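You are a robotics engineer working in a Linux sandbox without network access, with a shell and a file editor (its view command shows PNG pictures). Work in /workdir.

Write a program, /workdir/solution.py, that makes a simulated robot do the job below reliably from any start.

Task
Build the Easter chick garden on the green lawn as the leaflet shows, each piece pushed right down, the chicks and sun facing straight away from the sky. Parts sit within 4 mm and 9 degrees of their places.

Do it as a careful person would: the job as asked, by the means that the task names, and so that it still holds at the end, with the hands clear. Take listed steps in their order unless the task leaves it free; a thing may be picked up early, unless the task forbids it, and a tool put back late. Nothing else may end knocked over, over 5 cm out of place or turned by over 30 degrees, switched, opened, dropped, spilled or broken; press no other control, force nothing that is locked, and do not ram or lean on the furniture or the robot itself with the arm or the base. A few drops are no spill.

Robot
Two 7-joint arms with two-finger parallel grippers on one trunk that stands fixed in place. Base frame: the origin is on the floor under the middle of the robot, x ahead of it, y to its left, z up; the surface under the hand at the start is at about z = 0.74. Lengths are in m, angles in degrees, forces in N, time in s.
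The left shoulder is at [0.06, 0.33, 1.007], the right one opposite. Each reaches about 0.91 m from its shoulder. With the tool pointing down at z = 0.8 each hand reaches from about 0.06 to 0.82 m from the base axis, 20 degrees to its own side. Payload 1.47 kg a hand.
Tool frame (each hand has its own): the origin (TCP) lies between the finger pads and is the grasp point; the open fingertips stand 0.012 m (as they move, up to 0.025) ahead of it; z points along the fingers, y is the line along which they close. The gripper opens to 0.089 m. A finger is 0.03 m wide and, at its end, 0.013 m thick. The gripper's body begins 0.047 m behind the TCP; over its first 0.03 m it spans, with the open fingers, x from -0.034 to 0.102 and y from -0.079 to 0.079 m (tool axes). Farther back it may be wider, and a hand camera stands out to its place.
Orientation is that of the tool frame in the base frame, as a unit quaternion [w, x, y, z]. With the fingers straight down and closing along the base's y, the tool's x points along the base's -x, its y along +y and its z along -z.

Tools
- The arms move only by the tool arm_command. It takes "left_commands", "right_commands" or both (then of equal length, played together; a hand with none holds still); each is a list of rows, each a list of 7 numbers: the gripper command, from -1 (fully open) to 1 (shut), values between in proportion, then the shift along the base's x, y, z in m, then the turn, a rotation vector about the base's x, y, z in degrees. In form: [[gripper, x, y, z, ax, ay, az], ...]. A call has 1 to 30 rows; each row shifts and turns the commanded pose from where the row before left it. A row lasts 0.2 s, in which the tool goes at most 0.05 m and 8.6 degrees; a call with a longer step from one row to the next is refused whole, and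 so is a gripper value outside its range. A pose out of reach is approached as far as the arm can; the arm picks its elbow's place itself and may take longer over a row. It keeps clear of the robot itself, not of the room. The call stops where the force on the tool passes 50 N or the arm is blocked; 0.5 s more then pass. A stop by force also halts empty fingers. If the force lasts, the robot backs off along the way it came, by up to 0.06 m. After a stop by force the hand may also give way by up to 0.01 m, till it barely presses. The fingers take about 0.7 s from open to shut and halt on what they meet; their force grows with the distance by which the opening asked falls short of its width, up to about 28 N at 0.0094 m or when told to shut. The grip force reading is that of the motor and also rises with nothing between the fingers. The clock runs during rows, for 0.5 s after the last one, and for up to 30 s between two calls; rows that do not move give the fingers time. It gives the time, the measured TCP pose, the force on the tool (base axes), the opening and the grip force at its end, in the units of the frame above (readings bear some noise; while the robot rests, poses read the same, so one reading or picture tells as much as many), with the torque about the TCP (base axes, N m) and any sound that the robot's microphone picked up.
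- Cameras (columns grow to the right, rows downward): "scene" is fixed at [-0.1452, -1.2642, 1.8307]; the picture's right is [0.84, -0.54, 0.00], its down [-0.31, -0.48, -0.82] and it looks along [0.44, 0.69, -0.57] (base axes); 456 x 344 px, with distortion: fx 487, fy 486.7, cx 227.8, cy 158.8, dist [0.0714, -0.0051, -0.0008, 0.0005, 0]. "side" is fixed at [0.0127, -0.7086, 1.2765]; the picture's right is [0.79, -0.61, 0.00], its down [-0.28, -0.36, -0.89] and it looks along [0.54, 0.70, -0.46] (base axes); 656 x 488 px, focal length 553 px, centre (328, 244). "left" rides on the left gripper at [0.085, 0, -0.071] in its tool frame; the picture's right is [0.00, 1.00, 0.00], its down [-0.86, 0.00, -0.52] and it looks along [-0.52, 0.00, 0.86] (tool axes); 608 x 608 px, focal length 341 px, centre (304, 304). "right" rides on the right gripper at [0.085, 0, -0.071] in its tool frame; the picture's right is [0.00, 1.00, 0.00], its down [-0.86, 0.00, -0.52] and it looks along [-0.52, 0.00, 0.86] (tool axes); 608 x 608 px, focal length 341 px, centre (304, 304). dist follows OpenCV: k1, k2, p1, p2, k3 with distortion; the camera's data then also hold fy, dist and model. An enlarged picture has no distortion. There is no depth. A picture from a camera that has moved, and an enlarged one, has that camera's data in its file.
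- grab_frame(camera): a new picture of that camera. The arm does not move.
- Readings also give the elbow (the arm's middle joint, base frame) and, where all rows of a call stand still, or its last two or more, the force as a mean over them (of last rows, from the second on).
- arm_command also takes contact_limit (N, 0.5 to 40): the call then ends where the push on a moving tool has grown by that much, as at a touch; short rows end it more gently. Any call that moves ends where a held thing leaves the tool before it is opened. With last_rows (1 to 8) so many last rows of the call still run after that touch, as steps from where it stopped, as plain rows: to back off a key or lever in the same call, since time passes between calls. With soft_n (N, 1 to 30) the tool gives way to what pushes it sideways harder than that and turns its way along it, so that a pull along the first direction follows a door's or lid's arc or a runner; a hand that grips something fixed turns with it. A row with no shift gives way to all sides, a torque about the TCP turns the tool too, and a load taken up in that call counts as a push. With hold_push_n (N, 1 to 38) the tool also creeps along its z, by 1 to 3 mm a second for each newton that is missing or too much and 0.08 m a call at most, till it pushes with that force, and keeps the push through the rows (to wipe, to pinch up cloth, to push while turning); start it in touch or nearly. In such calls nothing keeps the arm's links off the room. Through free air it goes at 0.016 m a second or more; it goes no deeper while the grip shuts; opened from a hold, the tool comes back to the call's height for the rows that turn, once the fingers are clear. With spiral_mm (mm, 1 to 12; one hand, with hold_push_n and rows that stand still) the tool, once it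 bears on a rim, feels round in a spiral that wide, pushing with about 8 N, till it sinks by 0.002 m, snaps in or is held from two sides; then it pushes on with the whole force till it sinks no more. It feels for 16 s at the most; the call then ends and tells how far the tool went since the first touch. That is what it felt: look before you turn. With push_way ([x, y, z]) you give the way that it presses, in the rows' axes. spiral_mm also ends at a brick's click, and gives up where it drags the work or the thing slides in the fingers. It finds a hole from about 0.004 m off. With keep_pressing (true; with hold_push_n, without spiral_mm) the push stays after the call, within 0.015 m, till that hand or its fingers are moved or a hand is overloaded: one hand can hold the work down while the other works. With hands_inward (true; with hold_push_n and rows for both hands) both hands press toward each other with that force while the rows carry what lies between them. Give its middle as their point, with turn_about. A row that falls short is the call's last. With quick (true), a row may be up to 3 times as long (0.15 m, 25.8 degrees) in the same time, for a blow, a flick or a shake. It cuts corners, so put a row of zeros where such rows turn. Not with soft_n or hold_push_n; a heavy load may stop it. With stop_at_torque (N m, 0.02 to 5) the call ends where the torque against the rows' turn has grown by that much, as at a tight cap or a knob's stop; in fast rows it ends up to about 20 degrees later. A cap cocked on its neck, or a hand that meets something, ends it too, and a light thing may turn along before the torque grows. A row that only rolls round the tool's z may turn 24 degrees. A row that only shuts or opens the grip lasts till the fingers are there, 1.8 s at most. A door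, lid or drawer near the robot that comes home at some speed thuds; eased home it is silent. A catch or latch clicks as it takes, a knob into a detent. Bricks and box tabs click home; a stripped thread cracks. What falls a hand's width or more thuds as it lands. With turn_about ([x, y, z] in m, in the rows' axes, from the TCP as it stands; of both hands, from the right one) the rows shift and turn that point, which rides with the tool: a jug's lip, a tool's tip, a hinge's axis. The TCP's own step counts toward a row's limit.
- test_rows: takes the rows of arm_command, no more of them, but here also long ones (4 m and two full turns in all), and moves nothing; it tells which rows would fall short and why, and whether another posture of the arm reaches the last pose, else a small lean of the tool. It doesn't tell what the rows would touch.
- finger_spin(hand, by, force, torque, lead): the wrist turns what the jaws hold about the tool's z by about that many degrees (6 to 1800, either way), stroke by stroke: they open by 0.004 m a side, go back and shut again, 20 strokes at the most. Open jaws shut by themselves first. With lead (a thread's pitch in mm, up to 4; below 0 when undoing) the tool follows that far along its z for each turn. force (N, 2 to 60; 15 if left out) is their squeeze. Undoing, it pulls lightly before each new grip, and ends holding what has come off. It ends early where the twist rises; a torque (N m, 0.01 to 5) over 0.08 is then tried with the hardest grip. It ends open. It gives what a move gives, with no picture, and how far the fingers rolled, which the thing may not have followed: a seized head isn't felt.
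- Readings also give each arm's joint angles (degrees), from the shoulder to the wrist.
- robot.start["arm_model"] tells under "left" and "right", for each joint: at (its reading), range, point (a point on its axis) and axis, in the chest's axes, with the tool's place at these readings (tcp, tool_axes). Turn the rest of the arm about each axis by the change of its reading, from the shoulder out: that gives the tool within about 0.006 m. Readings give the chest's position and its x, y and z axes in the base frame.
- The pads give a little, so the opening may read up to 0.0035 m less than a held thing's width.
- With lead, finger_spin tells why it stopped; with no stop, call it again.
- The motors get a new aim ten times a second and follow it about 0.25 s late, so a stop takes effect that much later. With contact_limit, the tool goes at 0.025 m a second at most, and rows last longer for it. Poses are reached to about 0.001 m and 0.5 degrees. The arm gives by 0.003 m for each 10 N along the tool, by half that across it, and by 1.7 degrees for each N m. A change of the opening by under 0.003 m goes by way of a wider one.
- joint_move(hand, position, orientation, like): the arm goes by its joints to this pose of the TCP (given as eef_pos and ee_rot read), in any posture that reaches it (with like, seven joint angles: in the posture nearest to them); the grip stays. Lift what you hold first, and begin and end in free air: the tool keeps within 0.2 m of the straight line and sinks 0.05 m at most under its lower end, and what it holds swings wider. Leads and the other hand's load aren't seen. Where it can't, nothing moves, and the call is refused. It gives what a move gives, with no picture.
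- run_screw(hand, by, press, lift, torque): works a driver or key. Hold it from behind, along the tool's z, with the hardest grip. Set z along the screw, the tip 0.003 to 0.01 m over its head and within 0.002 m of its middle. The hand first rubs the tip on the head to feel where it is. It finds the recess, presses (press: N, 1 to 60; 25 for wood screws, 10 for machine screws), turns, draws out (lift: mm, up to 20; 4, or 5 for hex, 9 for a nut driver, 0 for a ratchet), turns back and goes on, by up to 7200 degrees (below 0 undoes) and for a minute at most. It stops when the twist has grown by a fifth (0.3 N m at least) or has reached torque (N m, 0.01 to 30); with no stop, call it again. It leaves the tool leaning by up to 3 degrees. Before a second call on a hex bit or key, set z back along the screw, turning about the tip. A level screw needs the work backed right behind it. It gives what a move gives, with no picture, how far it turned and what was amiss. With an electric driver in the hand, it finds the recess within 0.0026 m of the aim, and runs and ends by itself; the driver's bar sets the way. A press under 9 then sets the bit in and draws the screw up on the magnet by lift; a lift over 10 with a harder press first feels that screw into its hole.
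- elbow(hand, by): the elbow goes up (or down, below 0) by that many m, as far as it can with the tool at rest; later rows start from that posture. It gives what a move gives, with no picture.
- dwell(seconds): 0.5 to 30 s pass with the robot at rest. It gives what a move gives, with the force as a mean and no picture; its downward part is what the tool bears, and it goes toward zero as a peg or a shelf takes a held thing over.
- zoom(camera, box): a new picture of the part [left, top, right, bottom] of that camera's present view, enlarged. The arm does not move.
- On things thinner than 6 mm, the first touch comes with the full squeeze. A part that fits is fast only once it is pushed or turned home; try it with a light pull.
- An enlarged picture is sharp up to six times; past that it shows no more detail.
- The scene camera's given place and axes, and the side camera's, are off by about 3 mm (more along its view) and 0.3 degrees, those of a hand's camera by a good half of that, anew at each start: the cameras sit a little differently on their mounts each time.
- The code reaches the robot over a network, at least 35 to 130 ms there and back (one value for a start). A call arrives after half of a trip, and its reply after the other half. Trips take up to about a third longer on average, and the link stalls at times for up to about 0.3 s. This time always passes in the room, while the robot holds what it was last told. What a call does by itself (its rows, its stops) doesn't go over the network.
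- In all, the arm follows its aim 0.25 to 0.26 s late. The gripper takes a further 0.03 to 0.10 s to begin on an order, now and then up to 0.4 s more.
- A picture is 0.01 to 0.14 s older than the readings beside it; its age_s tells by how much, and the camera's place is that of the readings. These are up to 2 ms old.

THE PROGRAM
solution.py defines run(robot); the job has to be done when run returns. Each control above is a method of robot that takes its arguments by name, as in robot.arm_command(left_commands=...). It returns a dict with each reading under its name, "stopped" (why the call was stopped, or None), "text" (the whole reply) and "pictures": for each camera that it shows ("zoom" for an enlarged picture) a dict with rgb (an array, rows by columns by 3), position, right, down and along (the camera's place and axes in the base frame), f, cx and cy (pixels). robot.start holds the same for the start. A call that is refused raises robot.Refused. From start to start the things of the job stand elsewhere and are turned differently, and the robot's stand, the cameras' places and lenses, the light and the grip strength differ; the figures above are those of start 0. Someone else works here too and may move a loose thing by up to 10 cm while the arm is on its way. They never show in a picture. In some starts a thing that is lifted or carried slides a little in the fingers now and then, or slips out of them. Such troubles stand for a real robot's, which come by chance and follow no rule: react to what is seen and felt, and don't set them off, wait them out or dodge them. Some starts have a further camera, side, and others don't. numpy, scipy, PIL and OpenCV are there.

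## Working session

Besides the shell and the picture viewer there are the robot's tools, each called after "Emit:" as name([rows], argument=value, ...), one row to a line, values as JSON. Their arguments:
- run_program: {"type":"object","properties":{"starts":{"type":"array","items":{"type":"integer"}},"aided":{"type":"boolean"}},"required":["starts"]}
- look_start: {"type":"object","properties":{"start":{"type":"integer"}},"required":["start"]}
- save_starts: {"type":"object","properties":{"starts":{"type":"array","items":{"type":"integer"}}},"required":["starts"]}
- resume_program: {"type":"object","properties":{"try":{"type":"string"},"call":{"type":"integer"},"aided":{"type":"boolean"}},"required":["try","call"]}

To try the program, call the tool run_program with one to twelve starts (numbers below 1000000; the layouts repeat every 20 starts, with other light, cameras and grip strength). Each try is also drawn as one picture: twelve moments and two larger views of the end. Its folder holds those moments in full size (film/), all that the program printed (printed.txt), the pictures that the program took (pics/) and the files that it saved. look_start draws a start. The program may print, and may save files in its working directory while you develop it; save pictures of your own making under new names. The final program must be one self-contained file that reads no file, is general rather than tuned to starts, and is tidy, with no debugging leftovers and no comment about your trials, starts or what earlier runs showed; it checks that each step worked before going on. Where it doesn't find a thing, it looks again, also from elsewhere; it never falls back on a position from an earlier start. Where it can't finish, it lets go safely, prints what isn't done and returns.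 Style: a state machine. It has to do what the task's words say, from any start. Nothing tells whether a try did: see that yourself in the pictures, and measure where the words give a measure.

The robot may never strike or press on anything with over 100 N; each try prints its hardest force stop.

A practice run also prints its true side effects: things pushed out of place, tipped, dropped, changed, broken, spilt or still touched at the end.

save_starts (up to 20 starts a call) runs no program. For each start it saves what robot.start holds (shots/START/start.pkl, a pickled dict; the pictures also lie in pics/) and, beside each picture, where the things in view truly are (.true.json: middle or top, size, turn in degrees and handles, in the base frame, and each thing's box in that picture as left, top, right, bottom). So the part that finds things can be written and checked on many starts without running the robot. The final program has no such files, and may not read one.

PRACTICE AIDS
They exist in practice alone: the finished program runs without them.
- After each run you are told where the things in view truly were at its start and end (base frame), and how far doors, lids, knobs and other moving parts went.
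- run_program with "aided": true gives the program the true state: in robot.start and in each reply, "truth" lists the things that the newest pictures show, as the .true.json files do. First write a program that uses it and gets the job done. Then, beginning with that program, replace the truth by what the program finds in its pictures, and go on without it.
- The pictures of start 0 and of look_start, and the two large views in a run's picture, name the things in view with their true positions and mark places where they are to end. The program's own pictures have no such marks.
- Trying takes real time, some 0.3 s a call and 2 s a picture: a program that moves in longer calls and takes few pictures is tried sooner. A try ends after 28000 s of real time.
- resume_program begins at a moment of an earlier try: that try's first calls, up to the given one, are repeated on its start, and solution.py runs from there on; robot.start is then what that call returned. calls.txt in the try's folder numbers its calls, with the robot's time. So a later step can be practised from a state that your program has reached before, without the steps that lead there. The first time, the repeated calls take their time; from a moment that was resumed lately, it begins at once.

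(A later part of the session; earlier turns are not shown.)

View /workdir/v/a.png

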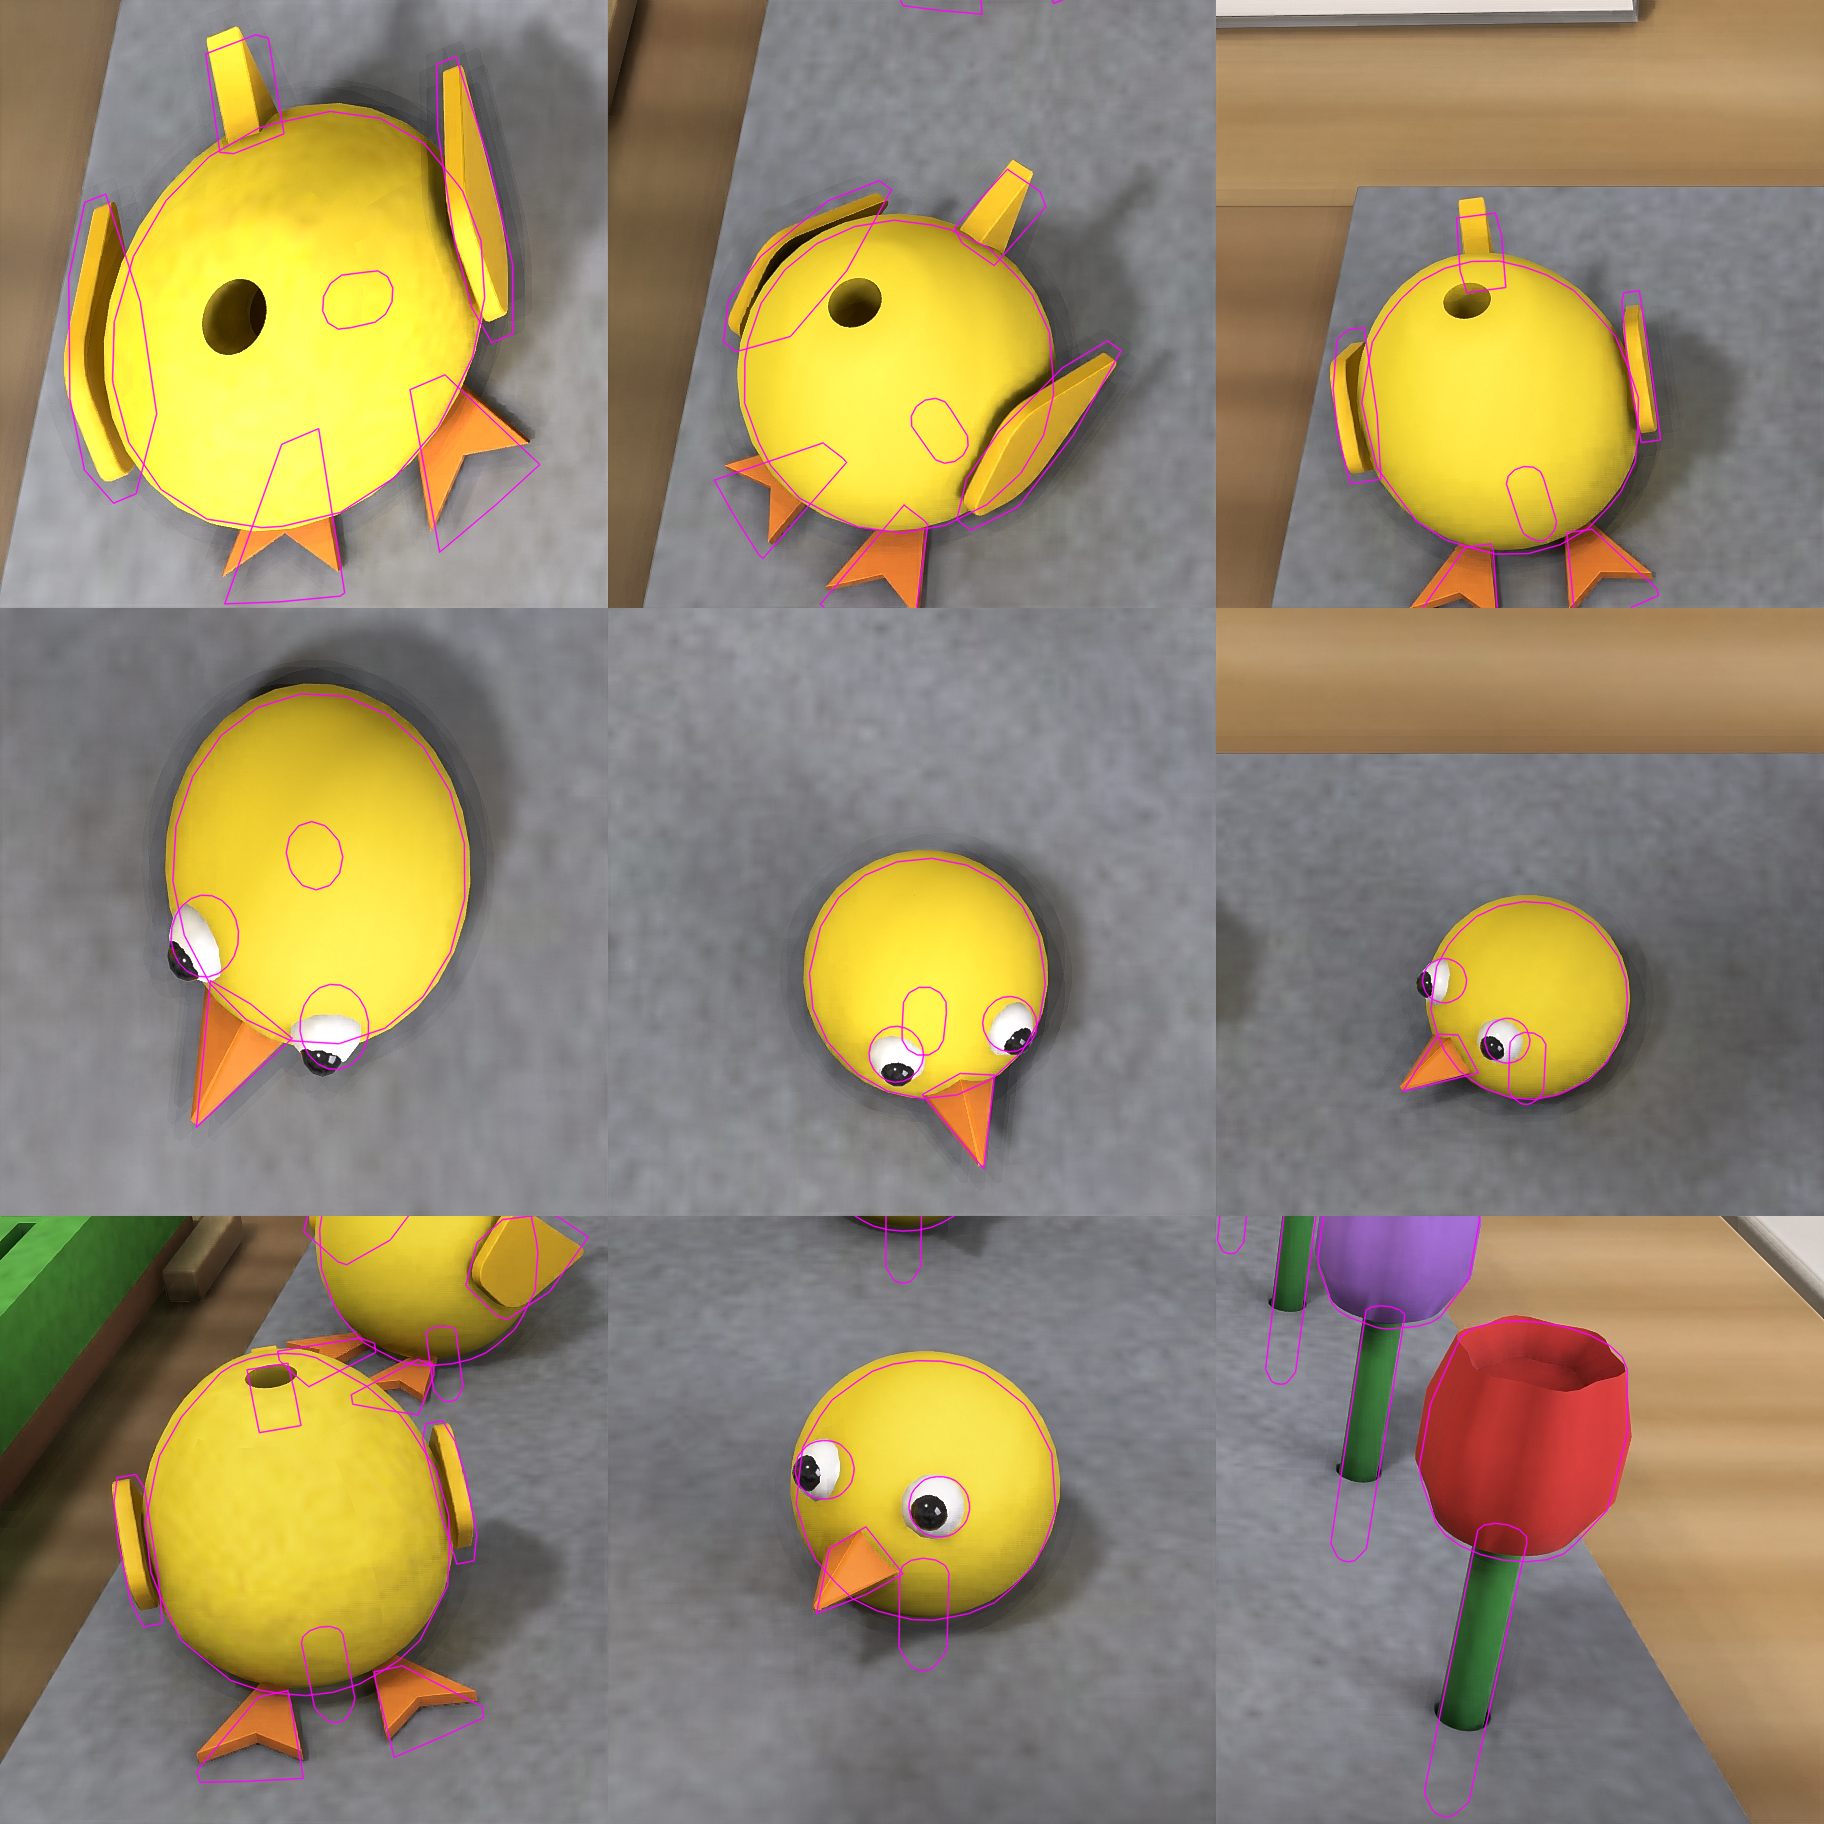

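```bash
cd /workdir && ls -la . dev runs && cat dev/base.py
```

```text
.:
total 88
drwxr-xr-x  8 agent agent 4096 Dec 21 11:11 .
drwxr-xr-x 22 root  root  4096 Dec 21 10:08 ..
-rw-r--r--  1 agent agent  801 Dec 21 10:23 an1.py
-rw-r--r--  1 agent agent 4097 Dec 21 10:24 an2.py
-rw-r--r--  1 agent agent 1173 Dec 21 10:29 an3.py
-rw-r--r--  1 agent agent 2107 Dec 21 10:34 an4.py
-rw-r--r--  1 agent agent  372 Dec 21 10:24 best4.pkl
drwxr-xr-x  2 agent agent 4096 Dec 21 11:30 dev
-rw-r--r--  1 agent agent 3181 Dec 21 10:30 lib0.py
-rw-r--r--  1 agent agent 1212 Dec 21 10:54 lib1.py
-rw-r--r--  1 agent agent  794 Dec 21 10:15 mont.py
drwxr-xr-x  2 agent agent 4096 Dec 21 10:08 pics
-rw-r--r--  1 agent agent  171 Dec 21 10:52 pp.sh
drwxr-xr-x 16 agent agent 4096 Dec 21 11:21 runs
drwxr-xr-x 22 agent agent 4096 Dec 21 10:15 shots
-rw-r--r--  1 agent agent 6318 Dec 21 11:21 solution.py
drwxr-xr-x  3 agent agent 4096 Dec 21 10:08 start0
-rw-r--r--  1 agent agent  587 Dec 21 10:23 sv.py
-rw-r--r--  1 agent agent  454 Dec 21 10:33 sv2.py
drwxr-xr-x  2 agent agent 4096 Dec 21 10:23 v

dev:
total 52
drwxr-xr-x 2 agent agent 4096 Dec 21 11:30 .
drwxr-xr-x 8 agent agent 4096 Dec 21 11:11 ..
-rw-r--r-- 1 agent agent 4633 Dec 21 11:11 base.py
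-rw-r--r-- 1 agent agent 3439 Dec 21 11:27 cal.py
-rw-r--r-- 1 agent agent 1030 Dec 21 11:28 cal2.py
-rw-r--r-- 1 agent agent 2214 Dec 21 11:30 col.py
-rw-r--r-- 1 agent agent 3871 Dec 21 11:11 e1.py
-rw-r--r-- 1 agent agent 1685 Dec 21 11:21 e2.py
-rw-r--r-- 1 agent agent 4949 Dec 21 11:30 models.py
-rw-r--r-- 1 agent agent  527 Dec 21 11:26 own.py
-rw-r--r-- 1 agent agent 2298 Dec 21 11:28 shape.py

runs:
total 64
drwxr-xr-x 16 agent agent 4096 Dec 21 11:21 .
drwxr-xr-x  8 agent agent 4096 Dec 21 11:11 ..
drwxr-xr-x  4 agent agent 4096 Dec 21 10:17 002_start0
drwxr-xr-x  4 agent agent 4096 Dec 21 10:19 003_start4
drwxr-xr-x  4 agent agent 4096 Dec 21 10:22 004_start4
drwxr-xr-x  4 agent agent 4096 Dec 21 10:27 005_start4
drwxr-xr-x  4 agent agent 4096 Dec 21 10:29 006_start4
drwxr-xr-x  4 agent agent 4096 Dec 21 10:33 007_start4
drwxr-xr-x  4 agent agent 4096 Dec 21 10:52 008_start4
drwxr-xr-x  4 agent agent 4096 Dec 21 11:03 009_start4
drwxr-xr-x  4 agent agent 4096 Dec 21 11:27 010_start20
drwxr-xr-x  4 agent agent 4096 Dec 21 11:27 010_start21
drwxr-xr-x  4 agent agent 4096 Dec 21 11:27 010_start22
drwxr-xr-x  4 agent agent 4096 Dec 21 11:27 010_start23
drwxr-xr-x  4 agent agent 4096 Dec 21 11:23 011_start24
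drwxr-xr-x  4 agent agent 4096 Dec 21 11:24 011_start25
import numpy as np, pickle
from scipy.spatial.transform import Rotation
def shift(x=0, y=0, z=0):
    T = np.eye(4); T[:3, 3] = x, y, z; return T
def spin(v):
    T = np.eye(4); T[:3, :3] = Rotation.from_rotvec(v, degrees=True).as_matrix(); return T
def turn(axis, deg): return spin(np.eye(3)['xyz'.index(axis)] * deg)
def rotvec(T): return Rotation.from_matrix(T[:3, :3]).as_rotvec(degrees=True)
def apply(T, P): return np.asarray(P) @ T[:3, :3].T + T[:3, 3]
inv = np.linalg.inv
DOWN = turn('y', 180)
def tool(p, heading, pitch=0): return shift(*p) @ turn('z', heading) @ turn('y', -pitch) @ DOWN
def heading(T):
    q = Rotation.from_matrix((T @ DOWN)[:3, :3]).as_quat()
    return (np.degrees(2 * np.arctan2(q[2], q[3])) + 180) % 360 - 180
LENS = np.array([85, 0, -71.])
def look_pose(target, head, elev, dist, off=20):
    T = tool((0, 0, 0), head, 90 - elev - off)
    a = np.radians(off)
    return shift(*(np.array(target) - apply(T, LENS + dist * np.array([-np.sin(a), 0, np.cos(a)])))) @ T
def project(p, X):
    d = np.atleast_2d(X) - np.array(p['position']) * 1000
    z = d @ p['along']
    return np.stack([p['cx'] + p['f'] * (d @ p['right']) / z, p['cy'] + p['f'] * (d @ p['down']) / z], 1)
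class Arm:
    last = None
    def __init__(s, robot, h):
        s.r, s.h, s.g = robot, h, -1; s.side = 1 if h == 'left' else -1
        Arm.last = Arm.last or robot.start; s.head = 0
    def get(s, k): return Arm.last[s.h + '_' + k]
    @property
    def pose(s):
        q = s.get('ee_rot'); T = shift(*np.array(s.get('eef_pos')) * 1000)
        T[:3, :3] = Rotation.from_quat([*q[1:], q[0]]).as_matrix(); return T
    def unwind(s, T, near):
        az = np.degrees(np.arctan2(T[1, 3] - 330 * s.side, T[0, 3] - 60))
        c = [h for h in heading(T) + np.array([-720, -360, 0, 360, 720]) if -25 <= s.side * (h - az) <= 365]
        return min(c, key=lambda h: abs(h - near))
    def rows(s, poses, step=40, astep=7.5):
        A = s.pose; h0 = s.head + (heading(A) - s.head + 180) % 360 - 180; out = []
        for B in poses:
            h1 = s.unwind(B, h0)
            t0, t1 = rotvec(turn('z', -h0) @ A @ DOWN), rotvec(turn('z', -h1) @ B @ DOWN)
            d = B[:3, 3] - A[:3, 3]
            n = int(max(1, np.ceil(np.linalg.norm(d) / step), np.ceil(np.hypot(h1 - h0, np.linalg.norm(t1 - t0)) / astep)))
            R = [turn('z', h0 + (h1 - h0) * k / n) @ spin(t0 + (t1 - t0) * k / n) for k in range(n + 1)]
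            out += [[s.g, *d / n / 1000, *rotvec(b @ a.T)] for a, b in zip(R, R[1:])]
            A, h0 = B, h1
        return out, h0
    def send(s, rows, **k):
        for i in range(0, len(rows), 30):
            Arm.last = s.r.arm_command(**{s.h + '_commands': [[float(x) for x in r] for r in rows[i:i + 30]]}, **k)
            if Arm.last['stopped']:
                if 'contact_limit' not in k or 'changed' not in Arm.last['stopped']: print('   STOP', Arm.last['stopped'])
                break
        return Arm.last['stopped']
    def move(s, *poses, step=40, still=1, **k):
        rows, s.head = s.rows(poses, step)
        st = s.send(rows + [[s.g, 0, 0, 0, 0, 0, 0]] * still, **k)
        if not st and np.linalg.norm(s.error(poses[-1])[:3]) > 4: print('   SHORT', poses[-1][:3, 3].round(), s.error(poses[-1]).round(1), s.get('joint angles'))
        return st
    def error(s, T): return np.r_[T[:3, 3] - s.pose[:3, 3], rotvec(T @ s.pose.T)] if 0 else np.r_[T[:3, 3] - s.pose[:3, 3], rotvec(T @ inv(s.pose))]
    def nudge(s, d, n=1, still=0, **k):
        d = np.r_[d, 0, 0, 0][:6] / n
        return s.send([[s.g, *d[:3] / 1000, *d[3:]]] * n + [[s.g, 0, 0, 0, 0, 0, 0]] * still, **k)
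    def settle(s, T, n=5, tol=0.2, gain=1, log=None):
        for i in range(n + 1):
            e = s.error(T)
            if log is not None: log.append(e.round(2))
            if np.linalg.norm(e[:3]) < tol and np.linalg.norm(e[3:]) < .2 or i == n: return e
            s.nudge(e * gain, still=1)
    def grip(s, w):
        s.g = float(np.clip(1 - w / 44.5, -1, 1)); s.nudge((0, 0, 0))
    def grab(s): return s.r.grab_frame(camera=s.h)['pictures'][s.h]
    def zoom(s, pic, X, half):
        u = project(pic, X)[0]
        r = min(300, max(52, half * pic['f'] / np.linalg.norm(np.array(X) - np.array(pic['position']) * 1000)))
        u = np.clip(u, r, 608 - r); a = (u - r).astype(int)
        return s.r.zoom(camera=s.h, box=[int(a[0]), int(a[1]), int(a[0] + int(2 * r)), int(a[1] + int(2 * r))])['pictures']['zoom']
    def at(s, z): return shift(0, 0, z - s.pose[2, 3]) @ s.pose
def lifted(T, z): return shift(0, 0, z - T[2, 3]) @ T
def LW(u, v, z=0): return np.array([545 + v, -25 - u, 780. + z])
```

```bash
cd /workdir && cat dev/models.py && cat dev/cal.py && cat dev/cal2.py && cat dev/col.py
```

```text
from shape import *
from scipy.spatial import ConvexHull
def lathe(*profile, sides=20):
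    a = np.arange(sides) * 2 * np.pi / sides
    return np.array([(r * np.cos(t), r * np.sin(t), z) for z, r in profile for t in a])
def plate(outline, y0, y1): return np.array([(x, y, z) for x, z in outline for y in (y0, y1)], float)
def box(x, y, z): return np.array(list(itertools.product(x, y, z)), float)
def peg(depth, top=1): return lathe((-depth, 1.7), (2.5 - depth, 3), (top, 3), sides=12)
def ball(centre, r, low=-90):
    a = np.radians(np.linspace(low, 90, 9))
    return lathe(*zip(r * np.sin(a), r * np.cos(a))) + centre
def both(colour, P): return [(colour, P), (colour, P * (-1, 1, 1))]
def ring(r, n): return [(r * np.sin(a), r * np.cos(a)) for a in np.arange(n) * 2 * np.pi / n]
class Solid:
    def __init__(s, parts):
        s.colours = np.array([c for c, _ in parts]); hulls = [ConvexHull(P) for _, P in parts]
        s.corners = [h.points[h.vertices] for h in hulls]
        faces = [np.unique(h.equations.round(6), axis=0) for h in hulls]
        s.first = np.cumsum([0] + [len(f) for f in faces[:-1]]); s.faces = np.vstack(faces)
    def cast(s, T, eye, rays):
        I = inv(T)
        slope = rays @ I[:3, :3].T @ s.faces[:, :3].T
        t = -(s.faces[:, :3] @ apply(I, eye) + s.faces[:, 3]) / (slope + 1e-12)
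        enter = np.maximum.reduceat(np.where(slope < 0, t, 0), s.first, axis=1)
        leave = np.minimum.reduceat(np.where(slope >= 0, t, np.inf), s.first, axis=1)
        return np.where(enter < leave, enter, np.inf)
def tulip(c): return Solid([(c, lathe((28, 3), (31, 8.5), (37, 11.2), (46, 11.2), (54, 9.5))), ('stem', peg(16, 29))])
def picket(x, w, z0, z1, z2): return [(x - w, z0), (x + w, z0), (x + w, z1), (x, z2), (x - w, z1)]
XS = (-49, -29.4, -9.8, 9.8, 29.4, 49)
SHAPES = {
 'nest': Solid([('raffia', lathe((0, 16), (4, 22), (8, 25), (21.5, 25))), ('wood', peg(14))]),
 'egg': Solid([('blue', lathe((0, 8), (4, 11.5), (9, 14), (15, 15), (22, 14.4), (28, 12.8), (33, 10.2), (37, 6.8), (39.3, 3.5), (40.2, 0))), ('wood', peg(9.7))]),
 'sun': Solid([('gold', plate(ring(19.5, 24), -4, 4) + (0, 0, 100)), ('stem', lathe((0, 11), (3, 11), (7, 9), (10, 4))), ('wood', peg(14, 82))]
     + [('gold', apply(shift(0, 0, 100) @ turn('y', a), plate([(-4, 18), (4, 18), (0, 28.5)], -1, 1))) for a in range(0, 360, 30)]),
 'sky': Solid([('blue', box((-125, 125), (-2.5, 2.5), (-16, 124)))]),
 'red': tulip('red'), 'purple': tulip('purple'), 'pink': tulip('pink'),
 'body': Solid([('yellow', lathe((0, 12), (4, 16.3), (10, 19.5), (18, 20.7), (26, 19.8), (33, 17.2), (39, 13), (44.3, 7.8))), ('wood', peg(13.7))]
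     + both('yellow', np.array([(x, y, z) for x in (21, 23) for y, z in ((-9.5, 20), (-6, 27), (2, 29.5), (19, 20), (-2, 12.5), (-7, 14))]))
     + [p for toe in ((18.7, -23), (6.5, -26.5)) for p in both('orange', np.array([(x, y, z) for z in (0, 2) for x, y in ((6.5, -10), (11.3, -21), toe)]))]
     + [('yellow', np.array([(x, y, z) for x in (-2, 2) for y, z in ((16, 20), (16, 29), (30, 34.5), (30, 32))]))]),
 'head': Solid([('yellow', ball((0, 0, 13.3), 15.9, -57)), ('wood', peg(13)),
     ('orange', np.array([(-4.8, -14.5, 12.3), (4.8, -14.5, 12.3), (0, -14.5, 7.5), (0, -14.5, 17.1), (0, -25.5, 12.3)]))] + both('white', ball((7.4, -11, 20.3), 3.4))),
 'wicket': Solid([('pink', plate([(-23, -16), (23, -16), (23, 45), (8, 54), (-8, 54), (-23, 45)], -1.5, 1.5))]),
 'panel': Solid([('bark', plate(picket(x, 6, 1, 47, 55), -1.5, 1.5)) for x in XS] + [('white', plate(picket(x, 5.6, 0, 46.9, 54.3), -1.55, 1.55)) for x in XS] + [('white', box((-55, 55), (-1.5, 1.5), (-16, 1)))]),
}
def P_(x, y, yaw): return shift(x, y, 768) @ turn('z', yaw)
TRUE = [('sky', P_(580, 367, 0)), ('sun', P_(710, 215, -90)), ('wicket', P_(639, 215, -90)), ('nest', P_(550, 212, -90)), ('egg', P_(460, 212, -90))] + [('panel', P_(x, y, 0)) for x in (505, 655) for y in (276, 321)] \
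  + [(c, P_(x, -405, -90)) for c, x in zip(('red', 'purple', 'purple', 'red', 'pink'), (456, 518, 580, 642, 704))] + [('body', P_(x, -262, a - 90)) for x, a in ((470, 20), (570, -35), (670, 10))] + [('head', P_(x, -340, a - 90)) for x, a in ((470, -30), (570, 15), (670, -50))]
def draw(v, things, k=1, crop=None):
    im = cv2.resize(v.rgb[..., ::-1], None, fx=k, fy=k, interpolation=cv2.INTER_CUBIC)
    for s, T in things:
        for P in s.corners:
            if apply(inv(v.pose) @ T, P)[:, 2].min() < 10: continue
            u = (v.project(apply(T, P)) + .5) * k - .5
            cv2.polylines(im, [(cv2.convexHull(u.astype(np.float32)) * 16).astype(np.int32)], True, (255, 0, 255), 1, cv2.LINE_AA, 4)
    return np.ascontiguousarray(im[::-1, ::-1])
if __name__ == '__main__':
    import an4
    ims = []
    for t, idx in (('rtray', (0, 1, 2, 3, 4, 5)), ('rtray_low', (0, 1, 2))):
        for i in idx: ims.append(draw(View(an4.cal(an4.log[t][4][i])), [(SHAPES[n], T) for n, T in TRUE]))
    cv2.imwrite('v/a.png', tile(ims, 3))
import sys; sys.path.insert(0,'dev'); sys.path.insert(0,'.')
from base import *
import cv2, itertools
from scipy.optimize import least_squares
np.set_printoptions(precision=3,suppress=True,linewidth=200)
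HOLES=np.array([(-112,60),(-62,62),(-4,50),(55,60),(108,68),(-72,-5),(0,-40),(72,-5),(-112,-60),(112,-60)],float)
def nudged(x): return shift(*x[:3])@spin(x[3:6])
class View:
    def __init__(s,p,mount=np.eye(4)):
        s.rgb=p['rgb']; s.given=shift(*np.array(p['position'])*1000); s.given[:3,:3]=np.array([p['right'],p['down'],p['along']]).T
        s.pose=s.given@mount; s.f=p['f']; s.c=np.array([p['cx'],p['cy']])-.5
    def project(s,P):
        q=apply(inv(s.pose),P); return s.c+s.f*q[...,:2]/q[...,2:]
    def rays(s,u):
        d=np.c_[(np.atleast_2d(u)-s.c)/s.f,np.ones(len(np.atleast_2d(u)))]@s.pose[:3,:3].T
        return d/np.linalg.norm(d,axis=1,keepdims=True)
    def on(s,u,T):
        I=inv(T); o=apply(I,s.pose[:3,3]); d=s.rays(u)@I[:3,:3].T
        return (o-d*(o[2]/d[:,2:]))[:,:2]
def holes(v):
    im=v.rgb.astype(np.float32); g=im[...,1]
    green=(g>1.2*im[...,0])&(g>1.2*im[...,2])
    if green.sum()<1000: return np.zeros((0,2))
    green&=g>0.55*np.median(g[green])
    n,lab,st,c=cv2.connectedComponentsWithStats((~green).astype(np.uint8))
    out=[]
    for k in range(1,n):
        x,y,w,h,a=st[k]
        if a<10 or min(x,y)<4 or max(x+w,y+h)>604: continue
        if max(w,h)>2*min(w,h) or a<0.55*w*h or max(w,h)>0.05*v.f: continue
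        sub=g[y-3:y+h+3,x-3:x+w+3]
        bg=np.median(np.r_[sub[0],sub[-1],sub[:,0],sub[:,-1]])
        wgt=np.clip((0.85*bg-sub)/(0.45*bg),0,1)
        if wgt.sum()<8: continue
        yy,xx=np.mgrid[y-3:y+h+3,x-3:x+w+3]
        out.append(((wgt*xx).sum()/wgt.sum(),(wgt*yy).sum()/wgt.sum()))
    return np.array(out).reshape(-1,2)
def calibrate(log,which,verbose=True):
    L0=shift(545,-25,780)@turn('z',-90)
    obs=[]
    for tag,h,r,p,zs in log:
        if tag[-1] in 'ABC' and len(tag)<7:
            for q in {'full':[p],'zoom':zs,'all':[p]+zs}[which]:
                v=View(q); u=holes(v); P=v.on(u,L0); D=np.linalg.norm(P[:,None]-HOLES,axis=2)
                ok=D.min(1)<8; obs.append((h=='right',v,u[ok],D.argmin(1)[ok]))
    def res(x):
        out=[]
        for h,v,u,k in obs:
            v.pose=v.given@nudged(x[6+6*h:]); out.append((v.on(u,L0@nudged(x))-HOLES[k]).ravel())
        return np.r_[np.concatenate(out),x[6:]*.02]
    s=least_squares(res,np.zeros(18),loss='soft_l1',f_scale=.15)
    if verbose:
        print(which,[len(o[2]) for o in obs],'rms',np.sqrt(np.mean(s.fun[:-12]**2)).round(3),'lawn',(L0@nudged(s.x))[:3,3],s.x[3:6],'L',s.x[6:12],'R',s.x[12:])
        e=s.fun[:-12].reshape(-1,2); k=np.concatenate([o[3] for o in obs])
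        if which=='zoom': print(np.array([e[k==i].mean(0) for i in range(10)]).T)
    return L0@nudged(s.x),{'left':nudged(s.x[6:]),'right':nudged(s.x[12:])}
if __name__=='__main__':
    for n in (20,21,22,23):
        log=pickle.load(open(f'runs/010_start{n}/survey.pkl','rb'))
        for w in ('full','zoom'): c=calibrate(log,w)
        pickle.dump(c,open(f'runs/010_start{n}/cal.pkl','wb'))
    M=[]
    for tag,h,r,p,zs in log:
        q=r[h+'_ee_rot']; T=shift(*np.array(r[h+'_eef_pos'])*1000); T[:3,:3]=Rotation.from_quat([*q[1:],q[0]]).as_matrix()
        M.append(inv(T)@View(p).given)
    print(np.mean(M,0).round(4).tolist(),np.std(M,0)); print(p['position'],p['right'],p['f'],zs and zs[0]['f'])
from cal import *
L0=shift(545,-25,780)@turn('z',-90)
for n in (20,21,22,23):
  log=pickle.load(open(f'runs/010_start{n}/survey.pkl','rb'))
  for hand in ('left','right'):
    obs=[]
    for tag,h,r,p,zs in log:
        if h!=hand: continue
        for q in [p]:
            v=View(q); u=holes(v)
            if len(u)<3: continue
            P=v.on(u,L0); D=np.linalg.norm(P[:,None]-HOLES,axis=2); ok=D.min(1)<9
            if ok.sum()>=3: obs.append((tag,v,u[ok],D.argmin(1)[ok]))
    def res(x):
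        out=[]
        for h,v,u,k in obs:
            v.pose=v.given@nudged(x[6:]); out.append((v.on(u,L0@nudged(x))-HOLES[k]).ravel())
        return np.r_[np.concatenate(out),x[6:]*.02]
    s=least_squares(res,np.zeros(12),loss='soft_l1',f_scale=.1)
    print(n,hand,'rms',np.sqrt(np.mean(s.fun[:-6]**2)).round(3),'lawn',(L0@nudged(s.x))[:3,3],s.x[3:6],'M',s.x[6:12])
    i=0
    if n in(20,22):
      for h,v,u,k in obs:
        e=s.fun[i:i+2*len(k)].reshape(-1,2); i+=2*len(k); print('     ',h,len(k),np.median(e,0),e.std(0))
from models import *
GROUND=Solid([('ground',box((300,900),(-500,500),(700,768)))])
def classes(v,things,step=2):
    yy,xx=np.mgrid[0:608:step,0:608:step]; u=np.c_[xx.ravel(),yy.ravel()]
    best=np.full(len(u),np.inf); lab=np.full(len(u),'',object)
    for n,s,T in things:
        q=v.project(apply(T,np.vstack(s.corners)))
        if apply(inv(v.pose)@T,np.vstack(s.corners))[:,2].min()<10: m=np.arange(len(u))
        else: m=np.nonzero((u>=q.min(0)).all(1)&(u<=q.max(0)).all(1))[0]
        if not len(m): continue
        d=s.cast(T,v.pose[:3,3],v.rays(u[m])); k=d.argmin(1); d=d.min(1); w=d<best[m]
        best[m[w]]=d[w]; lab[m[w]]=[n+':'+c for c in s.colours[k[w]]]
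    return lab.reshape(xx.shape)
import collections
st=collections.defaultdict(list)
for n in (20,21,22,23):
    log=pickle.load(open(f'runs/010_start{n}/survey.pkl','rb')); L,M=pickle.load(open(f'runs/010_start{n}/cal.pkl','rb'))
    for tag,h,r,p,zs in log:
        if tag[-1] in 'DEF' and len(tag)<7:
            v=View(p,M[h]); lab=classes(v,[(n_,SHAPES[n_],T) for n_,T in TRUE]+[('',GROUND,np.eye(4))],1)
            hsv=cv2.cvtColor(v.rgb.astype(np.float32)/255,cv2.COLOR_RGB2HSV)
            for c in set(lab.ravel())-{'',':ground'}:
                m=(lab==c); m[360:]=0
                m=cv2.erode(m.astype(np.uint8),np.ones((3,3) if 'bark' not in c else (2,2)))>0
                if m.sum()>8:
                    x=hsv[m]; 
                    if c.split(':')[1] in('red','pink','bark','orange'): x[:,0]=(x[:,0]+180)%360-180
                    st[c].append(np.percentile(x,[10,50,90],axis=0))
np.set_printoptions(precision=2)
for c in sorted(st):
    a=np.array(st[c]); print(f'{c:14s}',len(a),'H',a[:,0,0].min().round(),np.percentile(a[:,1,0],[0,50,100]).round(),a[:,2,0].max().round(),' S',a[:,0,1].min().round(2),np.percentile(a[:,1,1],[0,50,100]),a[:,2,1].max().round(2),' V',a[:,0,2].min().round(2),np.percentile(a[:,1,2],[0,50,100]),a[:,2,2].max().round(2))
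ims=[]
for n in (20,21,22,23):
    log={l[0]:l for l in pickle.load(open(f'runs/010_start{n}/survey.pkl','rb'))}
    ims+=[np.ascontiguousarray(log[t][3]['rgb'][::-1,::-1,::-1]) for t in ('leftD','leftE','leftF','rightE')]
cv2.imwrite('v/a.png',tile(ims,4,490))
```

```bash
cd /workdir && cat dev/e1.py && cat dev/e2.py; free -m; nproc
```

```text
def run(robot):
    np.set_printoptions(precision=2, suppress=True, linewidth=200)
    A = {h: Arm(robot, h) for h in ('left', 'right')}
    log = []
    def shot(a, tag, T=(), full=True):
        p = a.grab()
        log.append((tag, a.h, {k: v for k, v in Arm.last.items() if k != 'pictures'}, p, [a.zoom(p, X, s) for X, s in T]))
    print(list(robot.start['pictures']))
    park = {h: tool((400, a.side * 380, 1040), a.side * 60) for h, a in A.items()}
    for h, a in A.items(): a.move(park[h])
    for h, a in A.items():
        s = a.side
        for tag, t, hd, el, d in (('A', LW(0, 0), 20, 70, 300), ('B', LW(0, 0), 180, 70, 300), ('C', LW(0, 0), 270, 55, 300), ('F', (580, s * 310, 790), 180, 70, 330), ('E', (580, s * 310, 790), 90, 55, 330), ('D', (580, s * 310, 790), 20, 65, 330)):
            T = look_pose(t, s * hd, el, d)
            a.move(T); print(h, tag, T[:3, 3], a.get('joint angles'))
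            shot(a, h + tag, [(LW(k * 75, 0), 110) for k in (-1, 1)] if tag in 'ABC' else [])
        if h == 'right':
            a.move(look_pose((870, -120, 850), -10, 30, 330)); shot(a, 'leaflet', [((840, -250, 800), 70)])
            r = robot.test_rows(right_commands=[[-1, 0.1, 0.1, 0, 0, 0, 0], [-1, 0.3, 0, 0, 0, 0, 0], [-1, -0.3, 0, 0, 0, 0, -200], [-1, 0, 0, 0, 0, 0, -200]]); print(r)
            r = robot.test_rows(right_commands=[[-1, -0.1, 0.0, 0, 0, 0, 0]]); print(r)
        a.move(park[h])
    def job(name, h, src, yaw0, hg, w, size, depth, views, pitch=0):
        a = A[h]; o = A['left' if h == 'right' else 'right']; print('==', name, Arm.last['clock'])
        G = tool((*src, 767 + hg), yaw0, pitch) @ shift(0, 0, -14)
        a.g = 1 - (w + 16) / 44.5
        top = G[2, 3] + 185
        a.move(a.at(max(top, a.pose[2, 3])), lifted(G, top), shift(0, 0, 40) @ G)
        a.move(G, step=10, contact_limit=5); a.settle(G, 2, .4)
        a.grip(0); a.nudge((0, 0, 0), still=1); G = a.pose; gaps = [a.get('finger_gap')]
        own = lambda tag: (shot(a, name + ' ' + tag), gaps.append(a.get('finger_gap')))
        own('closed')
        a.nudge((0, 0, 20), 4); a.move(lifted(G, top)); own('lifted')
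        for v in views:
            a.move(tool((480, 40 * a.side, top), v, pitch), still=2)
            shot(o, f'{name} {v}', [(a.pose[:3, 3] - [0, 0, hg / 2 + 20], size)])
        own('station')
        a.move(lifted(G, top), shift(0, 0, depth + 8) @ G); own('back')
        print('gaps', gaps)
        for dx, dy in ((0, 0), (.8, 0), (-.8, 0), (0, .8), (0, -.8), (1, 1), (-1, 1), (1, -1), (-1, -1), (2, 0), (-2, 0)):
            L = []; a.settle(shift(dx, dy, depth + 2) @ G, 6, log=L); print('settle', (dx, dy)); print(np.array(L))
            st = a.nudge((0, 0, -6), 6, contact_limit=3); print('probe', a.error(G), bool(st), a.get('ft_force'))
            if a.error(G)[2] > -depth + 2: break
            a.nudge((0, 0, 3))
        a.nudge((0, 0, -depth - 2), 8, contact_limit=8); print('pushed', a.error(G))
        a.grip(w + 12); a.nudge((0, 0, 30), 2); a.move(a.at(top))
    watch = {h: look_pose((480, -40 * a.side, 960), a.side * 270, 0, 300) for h, a in A.items()}
    A['right'].move(tool((480, -250, 1050), -200), watch['right']); print(A['right'].get('joint angles'))
    job('egg', 'left', (460, 212), 90, 26, 30, 40, 9, (135, 45))
    job('panel', 'left', (505, 276), 180, 44, 3, 65, 15, (225, 135))
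    job('sun', 'left', (710, 215), 90, 102, 10, 90, 13, (135, 45), -25)
    A['right'].move(tool((480, -250, 1050), -200), park['right']); A['left'].move(A['left'].at(1050), tool((480, 250, 1050), 200), watch['left']); print(A['left'].get('joint angles'))
    job('tulip', 'right', (580, -405), -90, 44, 22, 45, 15, (-135, -45))
    job('head', 'right', (670, -340), -50, 17, 31, 35, 12, (-135, -45))
    job('body', 'right', (570, -262), -35, 24, 46, 45, 13, (-135, -45))
    pickle.dump(log, open('survey.pkl', 'wb'))
def run(robot):
    a = Arm(robot, 'right'); l = Arm(robot, 'left')
    l.move(tool((400, 380, 1040), 60))
    T = tool((545, -25, 860), -10)
    a.move(T, still=3)
    aim = np.zeros(6); rec = []
    def go(tag, *ds, still=0):
        nonlocal aim
        rows = [[a.g, *np.array(d[:3]) / 1000, *(list(d[3:]) or [0, 0, 0])] for d in ds]
        for d in ds: aim = aim + np.r_[d, 0, 0, 0][:6]
        a.send(rows + [[a.g, 0, 0, 0, 0, 0, 0]] * still)
        rec.append((tag, aim.copy(), -a.error(T), a.get('joint angles'), Arm.last['clock']))
    for k in range(3):
        for s in (1, -1):
            for i in range(16): go('ramp%d' % k, np.eye(3)[k] * 0.2 * s)
    for k in (3, 5):
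        for s in (1, -1):
            for i in range(10): go('ramp%d' % k, np.eye(6)[k] * 0.15 * s)
    go('big', (30, 0, 0)); go('big', (-30, 0, 0))
    for i in range(8): go('wait', (0, 0, 0))
    for i in range(8):
        go('updown', (0, 0, 3), (0, 0, 3), (0, 0, -3), (0, 0, -3))
    for i in range(8):
        go('diag', (3, 3, 3, 1, 1, 1), (3, 3, 3, 1, 1, 1), (-3, -3, -3, -1, -1, -1), (-3, -3, -3, -1, -1, -1), (0, 0, 0))
    for i in range(8):
        go('diagshift', (3, 3, 3, 1, 1, 1), (3, 3, 3, 1, 1, 1), (-3, -3, -3, -1, -1, -1), (-2.8, -3, -3, -1, -1, -1), (0, 0, 0))
    for i in range(8):
        P = [np.array([np.cos(k * 2.1), np.sin(k * 2.1), np.cos(k * 2.9), .3 * np.cos(k * 2.5), .3 * np.sin(k * 2.5), .3 * (-1) ** k]) * 4 * 0.8 ** k for k in range(12)]
        P = [np.zeros(6)] + P + [np.array([0, .2, 0, 0, 0, 0])]
        go('dither', *np.diff(P, axis=0), still=1)
    for i in range(12): go('slowdown', (0, 0, -.5), (0, 0, -.5))
    pickle.dump(rec, open('rec.pkl', 'wb'))
               total        used        free      shared  buff/cache   available
Mem:            3987         263        3814          13          64        3723
Swap:              0           0           0
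2
```

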